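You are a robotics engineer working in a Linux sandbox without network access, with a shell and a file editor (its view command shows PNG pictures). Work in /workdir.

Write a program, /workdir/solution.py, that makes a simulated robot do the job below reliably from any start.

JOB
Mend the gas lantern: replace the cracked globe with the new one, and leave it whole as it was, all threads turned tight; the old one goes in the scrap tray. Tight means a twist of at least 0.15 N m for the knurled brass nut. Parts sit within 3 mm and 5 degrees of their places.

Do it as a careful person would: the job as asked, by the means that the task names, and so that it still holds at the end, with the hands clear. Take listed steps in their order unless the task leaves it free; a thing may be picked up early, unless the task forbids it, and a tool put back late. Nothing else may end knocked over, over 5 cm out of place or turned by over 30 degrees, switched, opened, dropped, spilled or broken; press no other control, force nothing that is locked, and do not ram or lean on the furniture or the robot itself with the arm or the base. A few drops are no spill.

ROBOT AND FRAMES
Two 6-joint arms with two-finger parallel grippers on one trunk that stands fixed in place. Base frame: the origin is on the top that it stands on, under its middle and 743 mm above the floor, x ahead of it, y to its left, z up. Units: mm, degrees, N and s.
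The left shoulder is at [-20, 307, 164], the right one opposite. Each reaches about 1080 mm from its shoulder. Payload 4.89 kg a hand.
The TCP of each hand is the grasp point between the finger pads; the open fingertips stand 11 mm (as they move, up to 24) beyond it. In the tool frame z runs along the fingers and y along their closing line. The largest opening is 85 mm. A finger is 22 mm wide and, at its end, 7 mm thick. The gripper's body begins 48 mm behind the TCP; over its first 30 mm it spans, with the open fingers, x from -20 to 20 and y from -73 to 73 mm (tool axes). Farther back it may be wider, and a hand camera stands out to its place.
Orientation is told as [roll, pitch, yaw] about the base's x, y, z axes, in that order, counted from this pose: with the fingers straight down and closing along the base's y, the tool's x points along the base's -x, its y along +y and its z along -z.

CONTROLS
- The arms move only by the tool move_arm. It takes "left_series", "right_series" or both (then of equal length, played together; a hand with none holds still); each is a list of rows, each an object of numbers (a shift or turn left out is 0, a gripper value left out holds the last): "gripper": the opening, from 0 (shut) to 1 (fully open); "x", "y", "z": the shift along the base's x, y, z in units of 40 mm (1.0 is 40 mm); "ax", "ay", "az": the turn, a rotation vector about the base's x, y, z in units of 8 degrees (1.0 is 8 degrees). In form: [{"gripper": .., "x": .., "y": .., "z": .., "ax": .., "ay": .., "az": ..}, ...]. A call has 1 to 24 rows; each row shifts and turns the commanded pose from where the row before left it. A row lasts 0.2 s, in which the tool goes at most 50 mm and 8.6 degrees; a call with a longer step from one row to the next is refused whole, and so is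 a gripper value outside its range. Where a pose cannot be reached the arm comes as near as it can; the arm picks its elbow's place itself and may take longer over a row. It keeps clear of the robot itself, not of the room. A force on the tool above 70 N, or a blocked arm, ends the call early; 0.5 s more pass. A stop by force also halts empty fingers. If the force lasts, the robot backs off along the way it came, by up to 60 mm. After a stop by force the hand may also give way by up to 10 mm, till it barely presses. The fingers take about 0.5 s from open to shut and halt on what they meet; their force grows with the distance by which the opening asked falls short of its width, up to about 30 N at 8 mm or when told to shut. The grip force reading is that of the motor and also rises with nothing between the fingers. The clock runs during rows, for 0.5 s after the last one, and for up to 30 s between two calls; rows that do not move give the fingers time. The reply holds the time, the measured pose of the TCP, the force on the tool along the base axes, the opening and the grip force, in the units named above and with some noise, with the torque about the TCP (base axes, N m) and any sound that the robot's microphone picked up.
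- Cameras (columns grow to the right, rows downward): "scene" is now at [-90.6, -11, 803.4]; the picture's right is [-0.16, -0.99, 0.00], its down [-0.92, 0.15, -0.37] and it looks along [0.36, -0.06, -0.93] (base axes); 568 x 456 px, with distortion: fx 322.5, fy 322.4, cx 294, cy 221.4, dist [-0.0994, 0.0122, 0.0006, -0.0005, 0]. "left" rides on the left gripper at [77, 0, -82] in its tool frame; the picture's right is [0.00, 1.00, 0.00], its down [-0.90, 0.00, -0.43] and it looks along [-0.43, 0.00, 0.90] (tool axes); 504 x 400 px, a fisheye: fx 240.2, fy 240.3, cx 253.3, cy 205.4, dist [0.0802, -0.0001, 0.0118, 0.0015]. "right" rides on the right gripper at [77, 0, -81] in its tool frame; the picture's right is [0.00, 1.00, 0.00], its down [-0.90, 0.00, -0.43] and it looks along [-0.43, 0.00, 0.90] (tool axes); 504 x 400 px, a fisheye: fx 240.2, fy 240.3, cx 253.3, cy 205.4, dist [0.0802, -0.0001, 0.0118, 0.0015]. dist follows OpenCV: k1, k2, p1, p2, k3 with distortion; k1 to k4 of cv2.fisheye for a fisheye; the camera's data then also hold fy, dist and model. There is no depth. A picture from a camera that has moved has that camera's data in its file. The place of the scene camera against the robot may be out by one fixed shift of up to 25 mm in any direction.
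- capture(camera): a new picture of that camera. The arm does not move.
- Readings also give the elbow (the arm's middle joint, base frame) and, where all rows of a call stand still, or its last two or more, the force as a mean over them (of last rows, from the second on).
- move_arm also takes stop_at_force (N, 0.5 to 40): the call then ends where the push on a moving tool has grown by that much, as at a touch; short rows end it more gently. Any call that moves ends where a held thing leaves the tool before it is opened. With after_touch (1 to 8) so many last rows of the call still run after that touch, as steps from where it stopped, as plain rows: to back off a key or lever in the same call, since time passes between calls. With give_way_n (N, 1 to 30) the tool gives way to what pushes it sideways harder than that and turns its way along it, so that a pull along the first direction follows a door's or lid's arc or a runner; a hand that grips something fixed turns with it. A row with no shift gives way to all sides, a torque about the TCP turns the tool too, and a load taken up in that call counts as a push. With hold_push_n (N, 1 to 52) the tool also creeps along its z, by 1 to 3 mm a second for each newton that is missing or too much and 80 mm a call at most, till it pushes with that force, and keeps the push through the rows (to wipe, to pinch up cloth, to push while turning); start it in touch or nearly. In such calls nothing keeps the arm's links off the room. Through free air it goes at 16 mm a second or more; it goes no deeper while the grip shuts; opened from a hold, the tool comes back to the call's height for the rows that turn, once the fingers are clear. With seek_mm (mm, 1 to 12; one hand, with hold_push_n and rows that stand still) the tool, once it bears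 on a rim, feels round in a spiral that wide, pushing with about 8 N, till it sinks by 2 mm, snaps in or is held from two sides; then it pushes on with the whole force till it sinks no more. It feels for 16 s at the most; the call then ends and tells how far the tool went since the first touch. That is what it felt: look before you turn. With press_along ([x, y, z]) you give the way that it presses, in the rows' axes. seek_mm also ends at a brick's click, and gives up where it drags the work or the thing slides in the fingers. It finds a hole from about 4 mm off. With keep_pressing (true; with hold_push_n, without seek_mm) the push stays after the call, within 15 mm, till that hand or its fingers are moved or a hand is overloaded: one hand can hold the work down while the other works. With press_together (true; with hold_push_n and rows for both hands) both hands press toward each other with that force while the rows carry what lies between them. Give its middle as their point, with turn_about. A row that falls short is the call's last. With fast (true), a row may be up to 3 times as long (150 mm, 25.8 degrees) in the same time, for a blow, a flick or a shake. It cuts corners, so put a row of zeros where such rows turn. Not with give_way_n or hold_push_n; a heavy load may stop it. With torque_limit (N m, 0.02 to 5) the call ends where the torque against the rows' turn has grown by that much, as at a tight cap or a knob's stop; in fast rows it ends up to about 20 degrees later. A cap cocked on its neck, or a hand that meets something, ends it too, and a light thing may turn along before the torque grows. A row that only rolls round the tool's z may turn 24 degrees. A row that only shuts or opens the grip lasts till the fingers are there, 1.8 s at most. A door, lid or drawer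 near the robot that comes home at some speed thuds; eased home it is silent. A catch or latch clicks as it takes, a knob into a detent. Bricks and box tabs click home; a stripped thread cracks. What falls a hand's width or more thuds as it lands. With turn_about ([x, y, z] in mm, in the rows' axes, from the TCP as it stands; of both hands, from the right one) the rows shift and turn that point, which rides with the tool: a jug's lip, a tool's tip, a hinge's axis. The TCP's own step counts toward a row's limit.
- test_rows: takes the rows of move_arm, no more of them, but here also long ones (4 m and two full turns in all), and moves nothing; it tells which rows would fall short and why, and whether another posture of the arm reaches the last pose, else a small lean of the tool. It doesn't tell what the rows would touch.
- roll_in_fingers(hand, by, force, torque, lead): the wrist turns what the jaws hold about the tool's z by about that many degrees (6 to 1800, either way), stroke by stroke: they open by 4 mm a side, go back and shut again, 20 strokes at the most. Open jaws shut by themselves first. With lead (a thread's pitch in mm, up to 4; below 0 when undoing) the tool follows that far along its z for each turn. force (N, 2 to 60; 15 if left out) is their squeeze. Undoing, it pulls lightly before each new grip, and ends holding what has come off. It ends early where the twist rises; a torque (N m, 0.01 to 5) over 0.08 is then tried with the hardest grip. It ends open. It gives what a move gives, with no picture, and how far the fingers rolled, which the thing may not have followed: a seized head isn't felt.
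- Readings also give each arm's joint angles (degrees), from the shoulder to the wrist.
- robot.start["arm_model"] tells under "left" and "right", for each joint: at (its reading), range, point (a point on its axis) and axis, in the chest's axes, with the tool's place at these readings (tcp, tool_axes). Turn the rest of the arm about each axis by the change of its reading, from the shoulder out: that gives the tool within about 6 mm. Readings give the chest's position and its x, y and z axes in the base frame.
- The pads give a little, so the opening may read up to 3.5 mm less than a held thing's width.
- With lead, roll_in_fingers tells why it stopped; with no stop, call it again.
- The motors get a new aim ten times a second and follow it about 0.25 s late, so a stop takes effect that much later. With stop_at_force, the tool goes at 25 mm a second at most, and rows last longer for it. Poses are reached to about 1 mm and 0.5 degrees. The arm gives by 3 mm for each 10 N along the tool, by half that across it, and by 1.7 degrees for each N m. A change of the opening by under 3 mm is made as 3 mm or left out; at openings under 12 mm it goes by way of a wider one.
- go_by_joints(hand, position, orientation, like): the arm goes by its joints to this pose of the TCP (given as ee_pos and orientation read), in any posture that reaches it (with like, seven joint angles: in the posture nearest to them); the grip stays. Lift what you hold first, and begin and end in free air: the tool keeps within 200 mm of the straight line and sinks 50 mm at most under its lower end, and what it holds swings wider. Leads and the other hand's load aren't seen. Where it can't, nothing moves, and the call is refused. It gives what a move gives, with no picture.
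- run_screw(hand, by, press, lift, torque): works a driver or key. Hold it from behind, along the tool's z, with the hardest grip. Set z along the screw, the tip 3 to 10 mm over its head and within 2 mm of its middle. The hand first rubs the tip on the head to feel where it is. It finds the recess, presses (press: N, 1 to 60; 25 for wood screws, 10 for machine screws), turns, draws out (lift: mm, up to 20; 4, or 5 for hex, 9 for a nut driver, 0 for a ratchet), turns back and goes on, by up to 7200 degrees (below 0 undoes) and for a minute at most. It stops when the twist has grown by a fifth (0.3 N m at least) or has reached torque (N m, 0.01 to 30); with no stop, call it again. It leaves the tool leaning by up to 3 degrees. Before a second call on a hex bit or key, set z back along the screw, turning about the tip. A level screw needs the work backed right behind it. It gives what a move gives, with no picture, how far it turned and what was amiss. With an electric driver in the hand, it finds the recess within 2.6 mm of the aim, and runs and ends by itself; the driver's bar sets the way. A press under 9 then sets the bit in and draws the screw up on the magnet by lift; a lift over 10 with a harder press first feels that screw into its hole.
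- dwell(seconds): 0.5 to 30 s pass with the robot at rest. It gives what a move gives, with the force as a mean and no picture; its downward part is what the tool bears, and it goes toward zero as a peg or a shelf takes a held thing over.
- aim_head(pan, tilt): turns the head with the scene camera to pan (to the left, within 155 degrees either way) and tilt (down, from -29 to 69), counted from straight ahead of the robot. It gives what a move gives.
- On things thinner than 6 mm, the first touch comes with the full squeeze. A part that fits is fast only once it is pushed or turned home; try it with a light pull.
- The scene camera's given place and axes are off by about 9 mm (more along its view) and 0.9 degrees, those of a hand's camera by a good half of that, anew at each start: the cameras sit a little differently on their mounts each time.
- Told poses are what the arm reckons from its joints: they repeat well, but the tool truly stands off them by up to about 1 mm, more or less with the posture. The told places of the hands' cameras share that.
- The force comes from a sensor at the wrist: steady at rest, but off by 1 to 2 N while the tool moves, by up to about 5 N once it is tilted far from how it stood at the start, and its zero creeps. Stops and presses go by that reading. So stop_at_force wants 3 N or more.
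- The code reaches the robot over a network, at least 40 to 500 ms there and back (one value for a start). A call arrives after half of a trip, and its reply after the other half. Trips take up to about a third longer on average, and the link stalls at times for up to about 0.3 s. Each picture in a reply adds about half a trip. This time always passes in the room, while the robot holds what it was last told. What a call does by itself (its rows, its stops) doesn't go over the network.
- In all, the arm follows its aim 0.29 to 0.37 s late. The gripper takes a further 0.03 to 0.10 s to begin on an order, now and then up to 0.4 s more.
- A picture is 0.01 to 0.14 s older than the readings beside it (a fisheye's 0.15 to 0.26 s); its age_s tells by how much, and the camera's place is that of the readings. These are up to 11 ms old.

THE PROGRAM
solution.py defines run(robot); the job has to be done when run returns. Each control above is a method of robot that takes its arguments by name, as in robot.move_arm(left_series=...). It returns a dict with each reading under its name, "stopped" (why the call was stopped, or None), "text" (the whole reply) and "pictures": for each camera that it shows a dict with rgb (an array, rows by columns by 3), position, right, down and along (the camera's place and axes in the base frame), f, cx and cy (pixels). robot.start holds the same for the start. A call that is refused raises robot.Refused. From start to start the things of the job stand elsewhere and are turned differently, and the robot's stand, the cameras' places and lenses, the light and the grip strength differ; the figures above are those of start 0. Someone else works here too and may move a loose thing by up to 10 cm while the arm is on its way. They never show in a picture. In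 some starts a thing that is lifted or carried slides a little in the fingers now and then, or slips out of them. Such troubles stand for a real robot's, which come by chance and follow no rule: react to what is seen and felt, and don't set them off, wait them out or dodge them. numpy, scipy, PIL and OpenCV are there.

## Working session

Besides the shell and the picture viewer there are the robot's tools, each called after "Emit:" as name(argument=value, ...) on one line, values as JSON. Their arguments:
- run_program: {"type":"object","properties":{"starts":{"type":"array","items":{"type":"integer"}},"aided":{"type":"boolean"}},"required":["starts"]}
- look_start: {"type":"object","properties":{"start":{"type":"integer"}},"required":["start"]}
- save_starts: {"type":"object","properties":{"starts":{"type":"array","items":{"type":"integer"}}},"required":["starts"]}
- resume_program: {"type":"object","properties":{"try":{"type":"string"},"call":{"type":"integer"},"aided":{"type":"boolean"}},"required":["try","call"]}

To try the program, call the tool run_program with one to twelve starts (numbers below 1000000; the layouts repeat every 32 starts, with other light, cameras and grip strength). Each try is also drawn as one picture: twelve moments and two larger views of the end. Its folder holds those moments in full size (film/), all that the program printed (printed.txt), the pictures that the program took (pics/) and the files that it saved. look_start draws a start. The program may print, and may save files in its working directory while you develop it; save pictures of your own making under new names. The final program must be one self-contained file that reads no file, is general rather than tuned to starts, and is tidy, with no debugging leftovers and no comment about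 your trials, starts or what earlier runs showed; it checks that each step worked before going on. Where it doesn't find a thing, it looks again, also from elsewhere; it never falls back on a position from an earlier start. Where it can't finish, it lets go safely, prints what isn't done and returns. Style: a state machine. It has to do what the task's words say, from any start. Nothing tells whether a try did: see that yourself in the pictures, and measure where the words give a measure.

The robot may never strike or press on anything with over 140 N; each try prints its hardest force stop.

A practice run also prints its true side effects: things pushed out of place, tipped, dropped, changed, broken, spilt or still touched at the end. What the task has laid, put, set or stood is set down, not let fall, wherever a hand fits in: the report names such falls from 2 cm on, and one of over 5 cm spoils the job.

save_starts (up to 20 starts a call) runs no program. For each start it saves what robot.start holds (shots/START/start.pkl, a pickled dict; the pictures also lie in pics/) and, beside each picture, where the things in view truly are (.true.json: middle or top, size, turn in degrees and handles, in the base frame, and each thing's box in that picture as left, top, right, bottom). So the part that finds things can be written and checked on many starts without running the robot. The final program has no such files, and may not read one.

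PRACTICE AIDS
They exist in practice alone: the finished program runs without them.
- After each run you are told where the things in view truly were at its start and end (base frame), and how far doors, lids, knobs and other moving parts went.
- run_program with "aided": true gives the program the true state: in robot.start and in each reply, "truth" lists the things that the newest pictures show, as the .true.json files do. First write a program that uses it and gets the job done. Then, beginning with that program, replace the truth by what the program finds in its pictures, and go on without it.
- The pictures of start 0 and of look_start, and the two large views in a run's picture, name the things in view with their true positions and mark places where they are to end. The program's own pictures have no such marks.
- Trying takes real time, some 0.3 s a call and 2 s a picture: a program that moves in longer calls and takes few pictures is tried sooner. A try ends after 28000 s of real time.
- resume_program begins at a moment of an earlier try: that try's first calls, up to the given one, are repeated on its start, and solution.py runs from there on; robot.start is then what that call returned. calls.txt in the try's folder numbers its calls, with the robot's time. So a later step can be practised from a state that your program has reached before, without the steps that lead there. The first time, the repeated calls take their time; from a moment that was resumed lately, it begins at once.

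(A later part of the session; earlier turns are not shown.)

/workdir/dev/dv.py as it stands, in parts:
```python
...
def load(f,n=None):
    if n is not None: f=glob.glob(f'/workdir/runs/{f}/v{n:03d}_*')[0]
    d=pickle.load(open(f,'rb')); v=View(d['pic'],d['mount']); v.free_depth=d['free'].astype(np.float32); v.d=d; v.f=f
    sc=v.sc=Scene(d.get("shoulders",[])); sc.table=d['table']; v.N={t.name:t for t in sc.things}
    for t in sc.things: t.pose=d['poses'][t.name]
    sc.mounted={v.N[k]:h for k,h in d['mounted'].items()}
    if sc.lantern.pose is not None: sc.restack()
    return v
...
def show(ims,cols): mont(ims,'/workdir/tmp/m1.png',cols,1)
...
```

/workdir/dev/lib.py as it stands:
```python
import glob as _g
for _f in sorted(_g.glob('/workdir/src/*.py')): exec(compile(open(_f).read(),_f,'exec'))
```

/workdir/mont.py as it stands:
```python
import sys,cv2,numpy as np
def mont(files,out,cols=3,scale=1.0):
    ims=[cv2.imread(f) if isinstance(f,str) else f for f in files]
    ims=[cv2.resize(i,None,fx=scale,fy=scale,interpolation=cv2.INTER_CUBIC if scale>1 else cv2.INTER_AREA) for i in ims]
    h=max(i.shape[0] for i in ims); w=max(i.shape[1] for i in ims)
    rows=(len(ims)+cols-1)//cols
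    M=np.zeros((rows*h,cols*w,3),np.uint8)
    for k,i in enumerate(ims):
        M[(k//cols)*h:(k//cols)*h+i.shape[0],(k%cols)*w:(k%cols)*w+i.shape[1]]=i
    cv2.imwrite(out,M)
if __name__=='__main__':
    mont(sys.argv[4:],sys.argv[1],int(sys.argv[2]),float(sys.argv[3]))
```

Emit:
run_program(starts=[268,269,270,271,272,273,274,275,276,277])

```text
start 268: the program ran to its end; ended at 743 s after 364 calls; force stops 0; side effects: none; picture: runs/043_start268/film.png
truly, at the start (base frame, mm): gas lantern tank middle [162.0, 39.0, 100.0], turned 89.0 degrees; new globe middle [247.0, -243.0, 33.0], turned 47.0 degrees; lantern hood middle [162.0, 39.0, 174.0], turned 89.0 degrees; knurled brass nut middle [162.0, 39.0, 204.0], turned 89.0 degrees; cracked globe middle [162.0, 39.0, 126.0], turned 89.0 degrees; lantern scrap top [183.0, 217.0, -3.0], turned 58.0 degrees
truly, at the end (base frame, mm): gas lantern tank middle [162.0, 39.0, 100.0], turned 89.0 degrees; new globe middle [163.0, 39.0, 126.0], turned 104.0 degrees; lantern hood middle [163.0, 38.0, 174.0], turned 91.0 degrees; knurled brass nut middle [162.0, 39.0, 204.0], turned 52.0 degrees; cracked globe middle [185.0, 218.0, 32.0], turned 120.0 degrees; lantern scrap top [183.0, 217.0, -3.0], turned 58.0 degrees; scrap tray middle [183.0, 217.0, 7.0], turned 58.0 degrees
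The nut took 0.23 N m and is 0.1 mm from its first height.
The lantern is mended and the cracked globe is in the scrap tray.

start 269: the program ran to its end; ended at 689 s after 366 calls; force stops 0; side effects: none; picture: runs/043_start269/film.png
truly, at the start (base frame, mm): gas lantern tank middle [193.0, -82.0, 103.0], turned 70.0 degrees; new globe middle [157.0, -292.0, 35.0], turned -145.0 degrees; lantern hood middle [193.0, -82.0, 177.0], turned 70.0 degrees; knurled brass nut middle [193.0, -82.0, 207.0], turned 70.0 degrees; cracked globe middle [193.0, -82.0, 129.0], turned 70.0 degrees; lantern scrap top [270.0, 262.0, 0.0], turned 95.0 degrees
truly, at the end (base frame, mm): gas lantern tank middle [192.0, -83.0, 103.0], turned 66.0 degrees; new globe middle [191.0, -83.0, 129.0], turned -135.0 degrees; lantern hood middle [191.0, -83.0, 177.0], turned 65.0 degrees; knurled brass nut middle [192.0, -83.0, 207.0], turned 11.0 degrees; cracked globe middle [270.0, 259.0, 35.0], turned 70.0 degrees; lantern scrap top [270.0, 262.0, 0.0], turned 95.0 degrees; scrap tray middle [270.0, 262.0, 10.0], turned 95.0 degrees
The nut took 0.26 N m and is 0.0 mm from its first height.
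The lantern is mended and the cracked globe is in the scrap tray.

start 270: the program ran to its end; ended at 686 s after 357 calls; force stops 0; side effects: none; picture: runs/043_start270/film.png
truly, at the start (base frame, mm): gas lantern tank middle [170.0, 39.0, 106.0], turned 151.0 degrees; new globe middle [226.0, -322.0, 40.0], turned -5.0 degrees; lantern hood middle [170.0, 39.0, 180.0], turned 151.0 degrees; knurled brass nut middle [170.0, 39.0, 210.0], turned 151.0 degrees; cracked globe middle [170.0, 39.0, 132.0], turned 151.0 degrees; lantern scrap top [171.0, 262.0, 3.0], turned 118.0 degrees
truly, at the end (base frame, mm): gas lantern tank middle [171.0, 38.0, 106.0], turned 152.0 degrees; new globe middle [171.0, 38.0, 132.0], turned -20.0 degrees; lantern hood middle [171.0, 38.0, 180.0], turned 150.0 degrees; knurled brass nut middle [171.0, 38.0, 210.0], turned 95.0 degrees; cracked globe middle [161.0, 240.0, 38.0], turned 119.0 degrees; lantern scrap top [171.0, 262.0, 3.0], turned 118.0 degrees; scrap tray middle [171.0, 262.0, 13.0], turned 118.0 degrees
The nut took 0.22 N m and is 0.0 mm from its first height.
The lantern is mended and the cracked globe is in the scrap tray.

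start 271: the program ran to its end; ended at 661 s after 360 calls; force stops 0; side effects: none; picture: runs/043_start271/film.png
truly, at the start (base frame, mm): gas lantern tank middle [220.0, -19.0, 97.0], turned 69.0 degrees; new globe middle [205.0, -304.0, 31.0], turned 57.0 degrees; lantern hood middle [220.0, -19.0, 171.0], turned 69.0 degrees; knurled brass nut middle [220.0, -19.0, 201.0], turned 69.0 degrees; cracked globe middle [220.0, -19.0, 123.0], turned 69.0 degrees; lantern scrap top [219.0, 208.0, -6.0], turned 110.0 degrees
truly, at the end (base frame, mm): gas lantern tank middle [219.0, -22.0, 97.0], turned 72.0 degrees; new globe middle [219.0, -22.0, 123.0], turned 115.0 degrees; lantern hood middle [220.0, -23.0, 171.0], turned 71.0 degrees; knurled brass nut middle [219.0, -22.0, 201.0], turned -79.0 degrees; cracked globe middle [219.0, 205.0, 29.0], turned 72.0 degrees; lantern scrap top [219.0, 208.0, -6.0], turned 110.0 degrees; scrap tray middle [219.0, 208.0, 4.0], turned 110.0 degrees
The nut took 0.23 N m and is 0.2 mm from its first height.
The lantern is mended and the cracked globe is in the scrap tray.

start 272: the program ran to its end; ended at 793 s after 395 calls; force stops 0; side effects: none; picture: runs/043_start272/film.png
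truly, at the start (base frame, mm): gas lantern tank middle [157.0, -25.0, 101.0], turned 41.0 degrees; new globe middle [166.0, -235.0, 35.0], turned -1.0 degrees; lantern hood middle [157.0, -25.0, 175.0], turned 41.0 degrees; knurled brass nut middle [157.0, -25.0, 205.0], turned 41.0 degrees; cracked globe middle [157.0, -25.0, 127.0], turned 41.0 degrees; lantern scrap top [203.0, 270.0, -2.0], turned 103.0 degrees
truly, at the end (base frame, mm): gas lantern tank middle [156.0, -23.0, 101.0], turned 49.0 degrees; new globe middle [157.0, -23.0, 127.0], turned -29.0 degrees; lantern hood middle [156.0, -24.0, 174.0], turned 45.0 degrees; knurled brass nut middle [156.0, -23.0, 204.0], turned -60.0 degrees; cracked globe middle [200.0, 268.0, 33.0], turned 60.0 degrees; lantern scrap top [203.0, 270.0, -2.0], turned 103.0 degrees; scrap tray middle [203.0, 270.0, 8.0], turned 103.0 degrees
The nut took 0.22 N m and is 0.1 mm from its first height.
The lantern is mended and the cracked globe is in the scrap tray.

start 273: the program ran to its end; ended at 661 s after 348 calls; force stops 0; side effects: none; picture: runs/043_start273/film.png
truly, at the start (base frame, mm): gas lantern tank middle [155.0, -52.0, 101.0], turned 25.0 degrees; new globe middle [243.0, -275.0, 35.0], turned 44.0 degrees; lantern hood middle [155.0, -52.0, 175.0], turned 25.0 degrees; knurled brass nut middle [155.0, -52.0, 205.0], turned 25.0 degrees; cracked globe middle [155.0, -52.0, 127.0], turned 25.0 degrees; lantern scrap top [204.0, 289.0, -2.0], turned 61.0 degrees
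truly, at the end (base frame, mm): gas lantern tank middle [154.0, -51.0, 101.0], turned 19.0 degrees; new globe middle [154.0, -52.0, 127.0], turned 9.0 degrees; lantern hood middle [154.0, -52.0, 175.0], turned 20.0 degrees; knurled brass nut middle [154.0, -51.0, 205.0], turned -1.0 degrees; cracked globe middle [208.0, 265.0, 33.0], turned 54.0 degrees; lantern scrap top [204.0, 289.0, -2.0], turned 61.0 degrees; scrap tray middle [204.0, 289.0, 8.0], turned 61.0 degrees
The nut took 0.24 N m and is 0.2 mm from its first height.
The lantern is mended and the cracked globe is in the scrap tray.

start 274: the program ran to its end; ended at 737 s after 385 calls; force stops 0; side effects: none; picture: runs/043_start274/film.png
truly, at the start (base frame, mm): gas lantern tank middle [155.0, -87.0, 102.0], turned 144.0 degrees; new globe middle [294.0, -332.0, 36.0], turned -163.0 degrees; lantern hood middle [155.0, -87.0, 176.0], turned 144.0 degrees; knurled brass nut middle [155.0, -87.0, 206.0], turned 144.0 degrees; cracked globe middle [155.0, -87.0, 128.0], turned 144.0 degrees; lantern scrap top [174.0, 199.0, -1.0], turned 95.0 degrees
truly, at the end (base frame, mm): gas lantern tank middle [157.0, -88.0, 102.0], turned 144.0 degrees; new globe middle [157.0, -88.0, 128.0], turned -119.0 degrees; lantern hood middle [156.0, -88.0, 176.0], turned 143.0 degrees; knurled brass nut middle [157.0, -88.0, 206.0], turned 93.0 degrees; cracked globe middle [172.0, 198.0, 34.0], turned -170.0 degrees; lantern scrap top [174.0, 199.0, -1.0], turned 95.0 degrees; scrap tray middle [174.0, 199.0, 9.0], turned 95.0 degrees
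The nut took 0.22 N m and is 0.1 mm from its first height.
The lantern is mended and the cracked globe is in the scrap tray.

start 275: the program ran to its end; ended at 698 s after 378 calls; force stops 0; side effects: none; picture: runs/043_start275/film.png
truly, at the start (base frame, mm): gas lantern tank middle [179.0, 11.0, 104.0], turned 117.0 degrees; new globe middle [286.0, -293.0, 37.0], turned -13.0 degrees; lantern hood middle [179.0, 11.0, 177.0], turned 117.0 degrees; knurled brass nut middle [179.0, 11.0, 207.0], turned 117.0 degrees; cracked globe middle [179.0, 11.0, 129.0], turned 117.0 degrees; lantern scrap top [169.0, 219.0, 0.0], turned 73.0 degrees
truly, at the end (base frame, mm): gas lantern tank middle [179.0, 12.0, 104.0], turned 117.0 degrees; new globe middle [179.0, 12.0, 129.0], turned -30.0 degrees; lantern hood middle [179.0, 11.0, 177.0], turned 114.0 degrees; knurled brass nut middle [179.0, 12.0, 207.0], turned -119.0 degrees; cracked globe middle [171.0, 218.0, 35.0], turned 177.0 degrees; lantern scrap top [169.0, 219.0, 0.0], turned 73.0 degrees; scrap tray middle [169.0, 219.0, 10.0], turned 73.0 degrees
The nut took 0.27 N m and is 0.0 mm from its first height.
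The lantern is mended and the cracked globe is in the scrap tray.

start 276: the program ran to its end; ended at 814 s after 420 calls; force stops 0; side effects: none; picture: runs/043_start276/film.png
truly, at the start (base frame, mm): gas lantern tank middle [274.0, -24.0, 104.0], turned 95.0 degrees; new globe middle [505.0, -183.0, 36.0], turned 72.0 degrees; lantern hood middle [274.0, -24.0, 178.0], turned 95.0 degrees; knurled brass nut middle [274.0, -24.0, 208.0], turned 95.0 degrees; cracked globe middle [274.0, -24.0, 130.0], turned 95.0 degrees; lantern scrap top [104.0, 203.0, 1.0], turned 142.0 degrees; spare globe board middle [494.0, -112.0, 0.0], turned 129.0 degrees; lantern leaflet middle [173.0, -260.0, 130.0], turned 130.0 degrees
truly, at the end (base frame, mm): gas lantern tank middle [274.0, -25.0, 104.0], turned 96.0 degrees; new globe middle [274.0, -25.0, 130.0], turned 103.0 degrees; lantern hood middle [274.0, -25.0, 178.0], turned 90.0 degrees; knurled brass nut middle [274.0, -25.0, 208.0], turned -9.0 degrees; cracked globe middle [103.0, 206.0, 36.0], turned -117.0 degrees; lantern scrap top [104.0, 203.0, 1.0], turned 142.0 degrees; lantern leaflet middle [173.0, -260.0, 130.0], turned 130.0 degrees; scrap tray middle [104.0, 203.0, 11.0], turned 142.0 degrees
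Setback in trying to put the nut back: the nut has slipped out of the fingers.
The nut took 0.28 N m and is 0.3 mm from its first height.
The lantern is mended and the cracked globe is in the scrap tray.

start 277: the program ran to its end; ended at 697 s after 360 calls; force stops 0; side effects: none; picture: runs/043_start277/film.png
truly, at the start (base frame, mm): gas lantern tank middle [189.0, -41.0, 101.0], turned 92.0 degrees; new globe middle [201.0, -264.0, 35.0], turned 101.0 degrees; lantern hood middle [189.0, -41.0, 175.0], turned 92.0 degrees; knurled brass nut middle [189.0, -41.0, 205.0], turned 92.0 degrees; cracked globe middle [189.0, -41.0, 127.0], turned 92.0 degrees; lantern scrap top [301.0, 210.0, -2.0], turned 79.0 degrees; scrap tray middle [301.0, 210.0, 8.0], turned 79.0 degrees
truly, at the end (base frame, mm): gas lantern tank middle [188.0, -41.0, 101.0], turned 92.0 degrees; new globe middle [188.0, -41.0, 127.0], turned 156.0 degrees; lantern hood middle [188.0, -42.0, 174.0], turned 84.0 degrees; knurled brass nut middle [188.0, -41.0, 204.0], turned 138.0 degrees; cracked globe middle [300.0, 208.0, 33.0], turned 138.0 degrees; lantern scrap top [301.0, 210.0, -2.0], turned 79.0 degrees; scrap tray middle [301.0, 210.0, 8.0], turned 79.0 degrees
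The nut took 0.23 N m and is 0.2 mm from its first height.
The lantern is mended and the cracked globe is in the scrap tray.
```

Emit:
run_program(starts=[278,279,280,281,282,283,284,285,286,287])

```text
start 278: the program ran to its end; ended at 670 s after 361 calls; force stops 0; side effects: none; picture: runs/044_start278/film.png
truly, at the start (base frame, mm): gas lantern tank middle [184.0, 51.0, 98.0], turned 37.0 degrees; new globe middle [162.0, -259.0, 29.0], turned 12.0 degrees; lantern hood middle [184.0, 51.0, 172.0], turned 37.0 degrees; knurled brass nut middle [184.0, 51.0, 202.0], turned 37.0 degrees; cracked globe middle [184.0, 51.0, 124.0], turned 37.0 degrees; lantern scrap top [203.0, 289.0, -5.0], turned 92.0 degrees
truly, at the end (base frame, mm): gas lantern tank middle [188.0, 52.0, 98.0], turned 40.0 degrees; new globe middle [187.0, 51.0, 124.0], turned -17.0 degrees; lantern hood middle [187.0, 51.0, 172.0], turned 38.0 degrees; knurled brass nut middle [188.0, 52.0, 202.0], turned 48.0 degrees; cracked globe middle [218.0, 273.0, 30.0], turned 21.0 degrees; lantern scrap top [203.0, 289.0, -5.0], turned 92.0 degrees; scrap tray middle [203.0, 289.0, 5.0], turned 92.0 degrees
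The nut took 0.21 N m and is 0.2 mm from its first height.
The lantern is mended and the cracked globe is in the scrap tray.

start 279: the program ran to its end; ended at 696 s after 391 calls; force stops 0; side effects: none; picture: runs/044_start279/film.png
truly, at the start (base frame, mm): gas lantern tank middle [202.0, 45.0, 105.0], turned 59.0 degrees; new globe middle [174.0, -281.0, 39.0], turned -160.0 degrees; lantern hood middle [202.0, 45.0, 179.0], turned 59.0 degrees; knurled brass nut middle [202.0, 45.0, 209.0], turned 59.0 degrees; cracked globe middle [202.0, 45.0, 131.0], turned 59.0 degrees; lantern scrap top [216.0, 272.0, 2.0], turned 66.0 degrees
truly, at the end (base frame, mm): gas lantern tank middle [203.0, 46.0, 105.0], turned 62.0 degrees; new globe middle [204.0, 46.0, 131.0], turned -100.0 degrees; lantern hood middle [204.0, 46.0, 179.0], turned 61.0 degrees; knurled brass nut middle [203.0, 46.0, 209.0], turned 35.0 degrees; cracked globe middle [217.0, 270.0, 37.0], turned 75.0 degrees; lantern scrap top [216.0, 272.0, 2.0], turned 66.0 degrees; scrap tray middle [216.0, 272.0, 12.0], turned 66.0 degrees; spare globe board middle [183.0, -232.0, 1.0], turned 53.0 degrees
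The nut took 0.22 N m and is 0.2 mm from its first height.
The lantern is mended and the cracked globe is in the scrap tray.

start 280: the program ran to its end; ended at 660 s after 386 calls; force stops 0; side effects: none; picture: runs/044_start280/film.png
truly, at the start (base frame, mm): gas lantern tank middle [188.0, 16.0, 98.0], turned 117.0 degrees; new globe middle [277.0, -261.0, 31.0], turned 156.0 degrees; lantern hood middle [188.0, 16.0, 171.0], turned 117.0 degrees; knurled brass nut middle [188.0, 16.0, 201.0], turned 117.0 degrees; cracked globe middle [188.0, 16.0, 123.0], turned 117.0 degrees; lantern scrap top [181.0, 288.0, -6.0], turned 99.0 degrees
truly, at the end (base frame, mm): gas lantern tank middle [189.0, 18.0, 98.0], turned 116.0 degrees; new globe middle [190.0, 18.0, 123.0], turned 123.0 degrees; lantern hood middle [189.0, 18.0, 171.0], turned 116.0 degrees; knurled brass nut middle [189.0, 18.0, 201.0], turned 75.0 degrees; cracked globe middle [206.0, 294.0, 29.0], turned -168.0 degrees; lantern scrap top [181.0, 288.0, -6.0], turned 99.0 degrees; scrap tray middle [181.0, 288.0, 4.0], turned 99.0 degrees
The nut took 0.25 N m and is 0.8 mm from its first height.
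The lantern is mended and the cracked globe is in the scrap tray.

start 281: the program ran to its end; ended at 715 s after 393 calls; force stops 0; side effects: none; picture: runs/044_start281/film.png
truly, at the start (base frame, mm): gas lantern tank middle [147.0, -85.0, 106.0], turned 81.0 degrees; new globe middle [267.0, -355.0, 40.0], turned -133.0 degrees; lantern hood middle [147.0, -85.0, 180.0], turned 81.0 degrees; knurled brass nut middle [147.0, -85.0, 210.0], turned 81.0 degrees; cracked globe middle [147.0, -85.0, 132.0], turned 81.0 degrees; lantern scrap top [153.0, 176.0, 3.0], turned 63.0 degrees
truly, at the end (base frame, mm): gas lantern tank middle [147.0, -84.0, 106.0], turned 83.0 degrees; new globe middle [148.0, -84.0, 132.0], turned -65.0 degrees; lantern hood middle [147.0, -84.0, 180.0], turned 92.0 degrees; knurled brass nut middle [147.0, -84.0, 210.0], turned 159.0 degrees; cracked globe middle [156.0, 176.0, 38.0], turned 39.0 degrees; lantern scrap top [153.0, 176.0, 3.0], turned 63.0 degrees; scrap tray middle [153.0, 176.0, 13.0], turned 63.0 degrees
Setback in trying to put the hood back: the hood has moved.
The nut took 0.29 N m and is 0.1 mm from its first height.
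The lantern is mended and the cracked globe is in the scrap tray.

start 282: the program ran to its end; ended at 957 s after 489 calls; force stops 0; side effects: none; picture: runs/044_start282/film.png
truly, at the start (base frame, mm): gas lantern tank middle [203.0, -11.0, 98.0], turned 96.0 degrees; new globe middle [198.0, -297.0, 32.0], turned 82.0 degrees; lantern hood middle [203.0, -11.0, 172.0], turned 96.0 degrees; knurled brass nut middle [203.0, -11.0, 202.0], turned 96.0 degrees; cracked globe middle [203.0, -11.0, 124.0], turned 96.0 degrees; lantern scrap top [137.0, 259.0, -5.0], turned 101.0 degrees
truly, at the end (base frame, mm): gas lantern tank middle [201.0, -12.0, 98.0], turned 96.0 degrees; new globe middle [201.0, -11.0, 124.0], turned 136.0 degrees; lantern hood middle [201.0, -11.0, 172.0], turned -96.0 degrees; knurled brass nut middle [201.0, -12.0, 202.0], turned 83.0 degrees; cracked globe middle [138.0, 262.0, 30.0], turned 99.0 degrees; lantern scrap top [137.0, 259.0, -5.0], turned 101.0 degrees; scrap tray middle [137.0, 259.0, 5.0], turned 101.0 degrees
Setback in trying to set the hood aside: the left hand did not end its move (stopped in row 5 (left hand): the held thing left the tool; the commanded pose is now the measured one).
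Setback in trying to put the hood back: the hood does not go down into its place.
Setback in trying to put the hood back: the hood does not go down into its place.
Setback in trying to put the hood back: there is no free way for the hand.
The nut took 0.22 N m and is 0.3 mm from its first height.
The lantern is mended and the cracked globe is in the scrap tray.

start 283: the program ran to its end; ended at 747 s after 406 calls; force stops 0; side effects: none; picture: runs/044_start283/film.png
truly, at the start (base frame, mm): gas lantern tank middle [55.0, -137.0, 106.0], turned 92.0 degrees; new globe middle [254.0, -368.0, 40.0], turned 138.0 degrees; lantern hood middle [55.0, -137.0, 180.0], turned 92.0 degrees; knurled brass nut middle [55.0, -137.0, 210.0], turned 92.0 degrees; cracked globe middle [55.0, -137.0, 132.0], turned 92.0 degrees; lantern scrap top [228.0, 126.0, 3.0], turned 81.0 degrees
truly, at the end (base frame, mm): gas lantern tank middle [55.0, -138.0, 106.0], turned 93.0 degrees; new globe middle [55.0, -139.0, 132.0], turned -161.0 degrees; lantern hood middle [55.0, -139.0, 180.0], turned 82.0 degrees; knurled brass nut middle [55.0, -138.0, 210.0], turned -63.0 degrees; cracked globe middle [228.0, 127.0, 38.0], turned -178.0 degrees; lantern scrap top [228.0, 126.0, 3.0], turned 81.0 degrees; scrap tray middle [228.0, 126.0, 13.0], turned 81.0 degrees
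Setback in trying to put the nut back: the left hand did not end its move (stopped in row 4 (left hand): the held thing left the tool; the commanded pose is now the measured one).
The nut took 0.22 N m and is 0.1 mm from its first height.
The lantern is mended and the cracked globe is in the scrap tray.

start 284: the program ran to its end; ended at 687 s after 354 calls; force stops 0; side effects: none; picture: runs/044_start284/film.png
truly, at the start (base frame, mm): gas lantern tank middle [258.0, -78.0, 102.0], turned 147.0 degrees; new globe middle [219.0, -229.0, 34.0], turned -123.0 degrees; lantern hood middle [258.0, -78.0, 176.0], turned 147.0 degrees; knurled brass nut middle [258.0, -78.0, 206.0], turned 147.0 degrees; cracked globe middle [258.0, -78.0, 128.0], turned 147.0 degrees; lantern scrap top [216.0, 221.0, -1.0], turned 54.0 degrees
truly, at the end (base frame, mm): gas lantern tank middle [258.0, -77.0, 102.0], turned 148.0 degrees; new globe middle [258.0, -77.0, 128.0], turned -137.0 degrees; lantern hood middle [258.0, -78.0, 176.0], turned 144.0 degrees; knurled brass nut middle [258.0, -77.0, 206.0], turned 99.0 degrees; cracked globe middle [213.0, 220.0, 34.0], turned 130.0 degrees; lantern scrap top [216.0, 221.0, -1.0], turned 54.0 degrees; scrap tray middle [216.0, 221.0, 9.0], turned 54.0 degrees
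The nut took 0.22 N m and is 0.0 mm from its first height.
The lantern is mended and the cracked globe is in the scrap tray.

start 285: the program ran to its end; ended at 720 s after 412 calls; force stops 0; side effects: none; picture: runs/044_start285/film.png
truly, at the start (base frame, mm): gas lantern tank middle [205.0, -5.0, 104.0], turned 62.0 degrees; new globe middle [157.0, -281.0, 35.0], turned -120.0 degrees; lantern hood middle [205.0, -5.0, 178.0], turned 62.0 degrees; knurled brass nut middle [205.0, -5.0, 208.0], turned 62.0 degrees; cracked globe middle [205.0, -5.0, 130.0], turned 62.0 degrees; lantern scrap top [213.0, 229.0, 1.0], turned 79.0 degrees
truly, at the end (base frame, mm): gas lantern tank middle [205.0, -3.0, 104.0], turned 66.0 degrees; new globe middle [205.0, -3.0, 130.0], turned -60.0 degrees; lantern hood middle [206.0, -4.0, 178.0], turned 72.0 degrees; knurled brass nut middle [205.0, -3.0, 208.0], turned -33.0 degrees; cracked globe middle [213.0, 231.0, 36.0], turned 117.0 degrees; lantern scrap top [213.0, 229.0, 1.0], turned 79.0 degrees; scrap tray middle [213.0, 229.0, 11.0], turned 79.0 degrees; spare globe board middle [193.0, -216.0, 0.0], turned 112.0 degrees
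Setback in trying to put the nut back: the nut has moved.
The nut took 0.21 N m and is 0.2 mm from its first height.
The lantern is mended and the cracked globe is in the scrap tray.

start 286: the program ran to its end; ended at 613 s after 353 calls; force stops 0; side effects: none; picture: runs/044_start286/film.png
truly, at the start (base frame, mm): gas lantern tank middle [212.0, -107.0, 98.0], turned 156.0 degrees; new globe middle [228.0, -370.0, 32.0], turned 27.0 degrees; lantern hood middle [212.0, -107.0, 172.0], turned 156.0 degrees; knurled brass nut middle [212.0, -107.0, 202.0], turned 156.0 degrees; cracked globe middle [212.0, -107.0, 124.0], turned 156.0 degrees; lantern scrap top [165.0, 214.0, -5.0], turned 72.0 degrees
truly, at the end (base frame, mm): gas lantern tank middle [214.0, -105.0, 98.0], turned 155.0 degrees; lantern hood middle [213.0, -105.0, 172.0], turned 154.0 degrees; knurled brass nut middle [214.0, -105.0, 202.0], turned 101.0 degrees; cracked globe middle [167.0, 215.0, 30.0], turned 140.0 degrees; lantern scrap top [165.0, 214.0, -5.0], turned 72.0 degrees; scrap tray middle [165.0, 214.0, 5.0], turned 72.0 degrees
The nut took 0.25 N m and is 0.2 mm from its first height.
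The lantern is mended and the cracked globe is in the scrap tray.

start 287: the program ran to its end; ended at 681 s after 380 calls; force stops 0; side effects: none; picture: runs/044_start287/film.png
truly, at the start (base frame, mm): gas lantern tank middle [179.0, 113.0, 102.0], turned 136.0 degrees; new globe middle [148.0, -214.0, 35.0], turned -169.0 degrees; lantern hood middle [179.0, 113.0, 176.0], turned 136.0 degrees; knurled brass nut middle [179.0, 113.0, 206.0], turned 136.0 degrees; cracked globe middle [179.0, 113.0, 128.0], turned 136.0 degrees; lantern scrap top [255.0, 313.0, -1.0], turned 79.0 degrees
truly, at the end (base frame, mm): gas lantern tank middle [178.0, 112.0, 102.0], turned 136.0 degrees; lantern hood middle [178.0, 112.0, 176.0], turned 150.0 degrees; knurled brass nut middle [178.0, 112.0, 206.0], turned 129.0 degrees; cracked globe middle [255.0, 310.0, 34.0], turned -179.0 degrees; lantern scrap top [255.0, 313.0, -1.0], turned 79.0 degrees; scrap tray middle [255.0, 313.0, 9.0], turned 79.0 degrees; lantern leaflet middle [-215.0, 92.0, 127.0], turned 81.0 degrees
The nut took 0.26 N m and is 0.2 mm from its first height.
The lantern is mended and the cracked globe is in the scrap tray.
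```

```bash
cd /workdir; ls runs/044_start286/film | tr '\n' ' '; cd dev; cat > t61.py <<'E'
from dv import *
import json
ims=[]
for n,c in ((282,(201,-11,124)),(286,(214,-105,124)),(287,(178,112,128))):
    fs=sorted(glob.glob(f'/workdir/runs/044_start{n}/pics/*.png'))[-3:]
    for f in fs:
        p=json.load(open(f[:-4]+'.json')); im=cv2.imread(f); ims.append(cv2.resize(im,None,fx=.85,fy=.85)); cv2.putText(ims[-1],f'{n} '+f.split('/')[-1],(3,14),0,.5,(0,255,255),1)
show(ims,3)
E
python t61.py
```

```text
00_0s.png 01_22s.png 02_63s.png 03_112s.png 04_145s.png 05_182s.png 06_216s.png 07_273s.png 08_342s.png 09_425s.png 10_500s.png 11_613s.png 
```

View /workdir/tmp/m1.png

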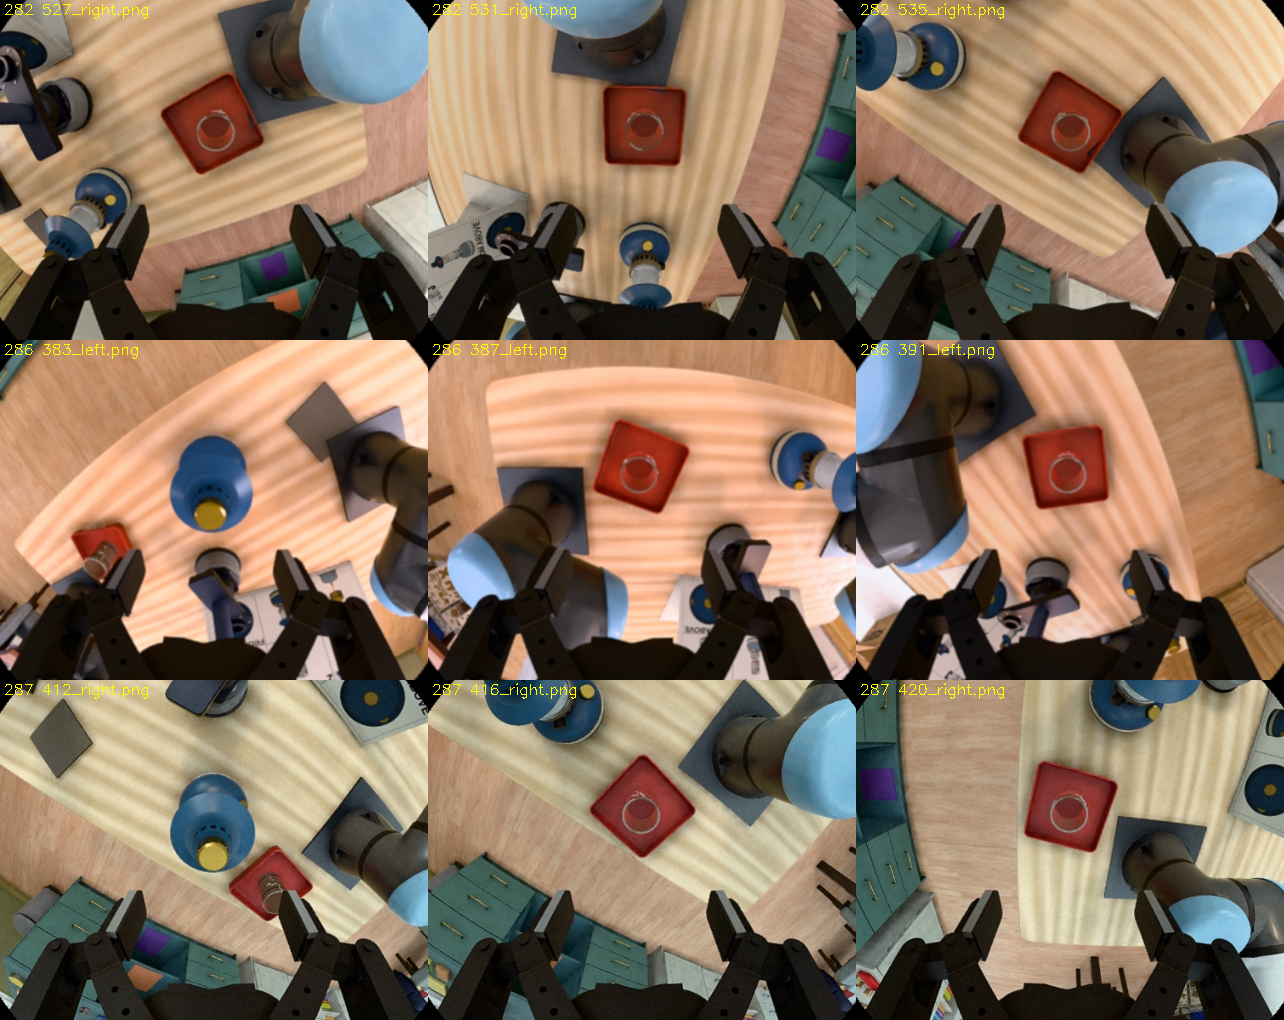

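View /workdir/runs/044_start287/film.png

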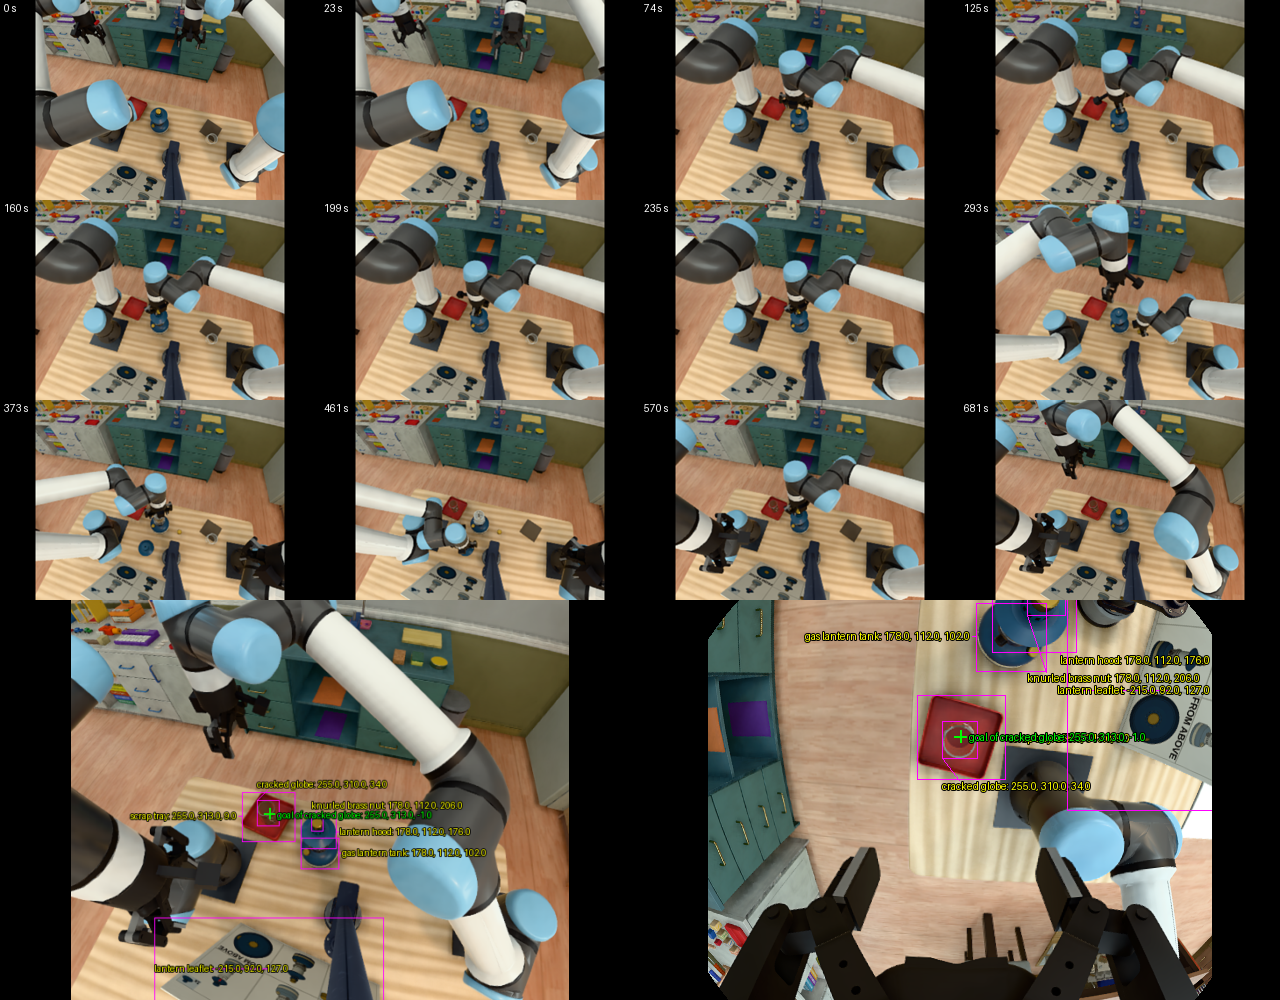

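```bash
cd /workdir; md5sum solution.py old/solution_v8.py runs/044_start287/solution.py; grep -nE "open\(|pickle|truth\b|DEV|TODO|imwrite|sleep" solution.py; grep -c "print(" solution.py; python - <<'E'
import ast,re
s=open('solution.py').read(); t=ast.parse(s); names=set()
for n in ast.walk(t):
    if isinstance(n,(ast.FunctionDef,ast.ClassDef)): names.add(n.name)
    if isinstance(n,(ast.Import,ast.ImportFrom)): names|={a.asname or a.name for a in n.names}
for n in t.body:
    if isinstance(n,ast.Assign): names|={x.id for g in n.targets for x in ast.walk(g) if isinstance(x,ast.Name)}
print('unused:',[n for n in sorted(names) if len(re.findall(r'\b'+n+r'\b',s,re.I))<2])
E
grep -lE "left the tool|slipped" runs/04[234]_*/printed.txt | wc -l; cat runs/04[234]_*/printed.txt | grep -cE "left the tool|slipped"; cat runs/04[234]_*/printed.txt | grep -oE "took [0-9.]+" | sort | sed -n '1p;$p'
```

```text
92282ebf8a6be857ce1c67a8b4207a14  solution.py
92282ebf8a6be857ce1c67a8b4207a14  old/solution_v8.py
92282ebf8a6be857ce1c67a8b4207a14  runs/044_start287/solution.py
920:    play: how far the truth may lie from the nearest of the poses.
5
unused: []
8
9
took 0.21
took 0.29
```

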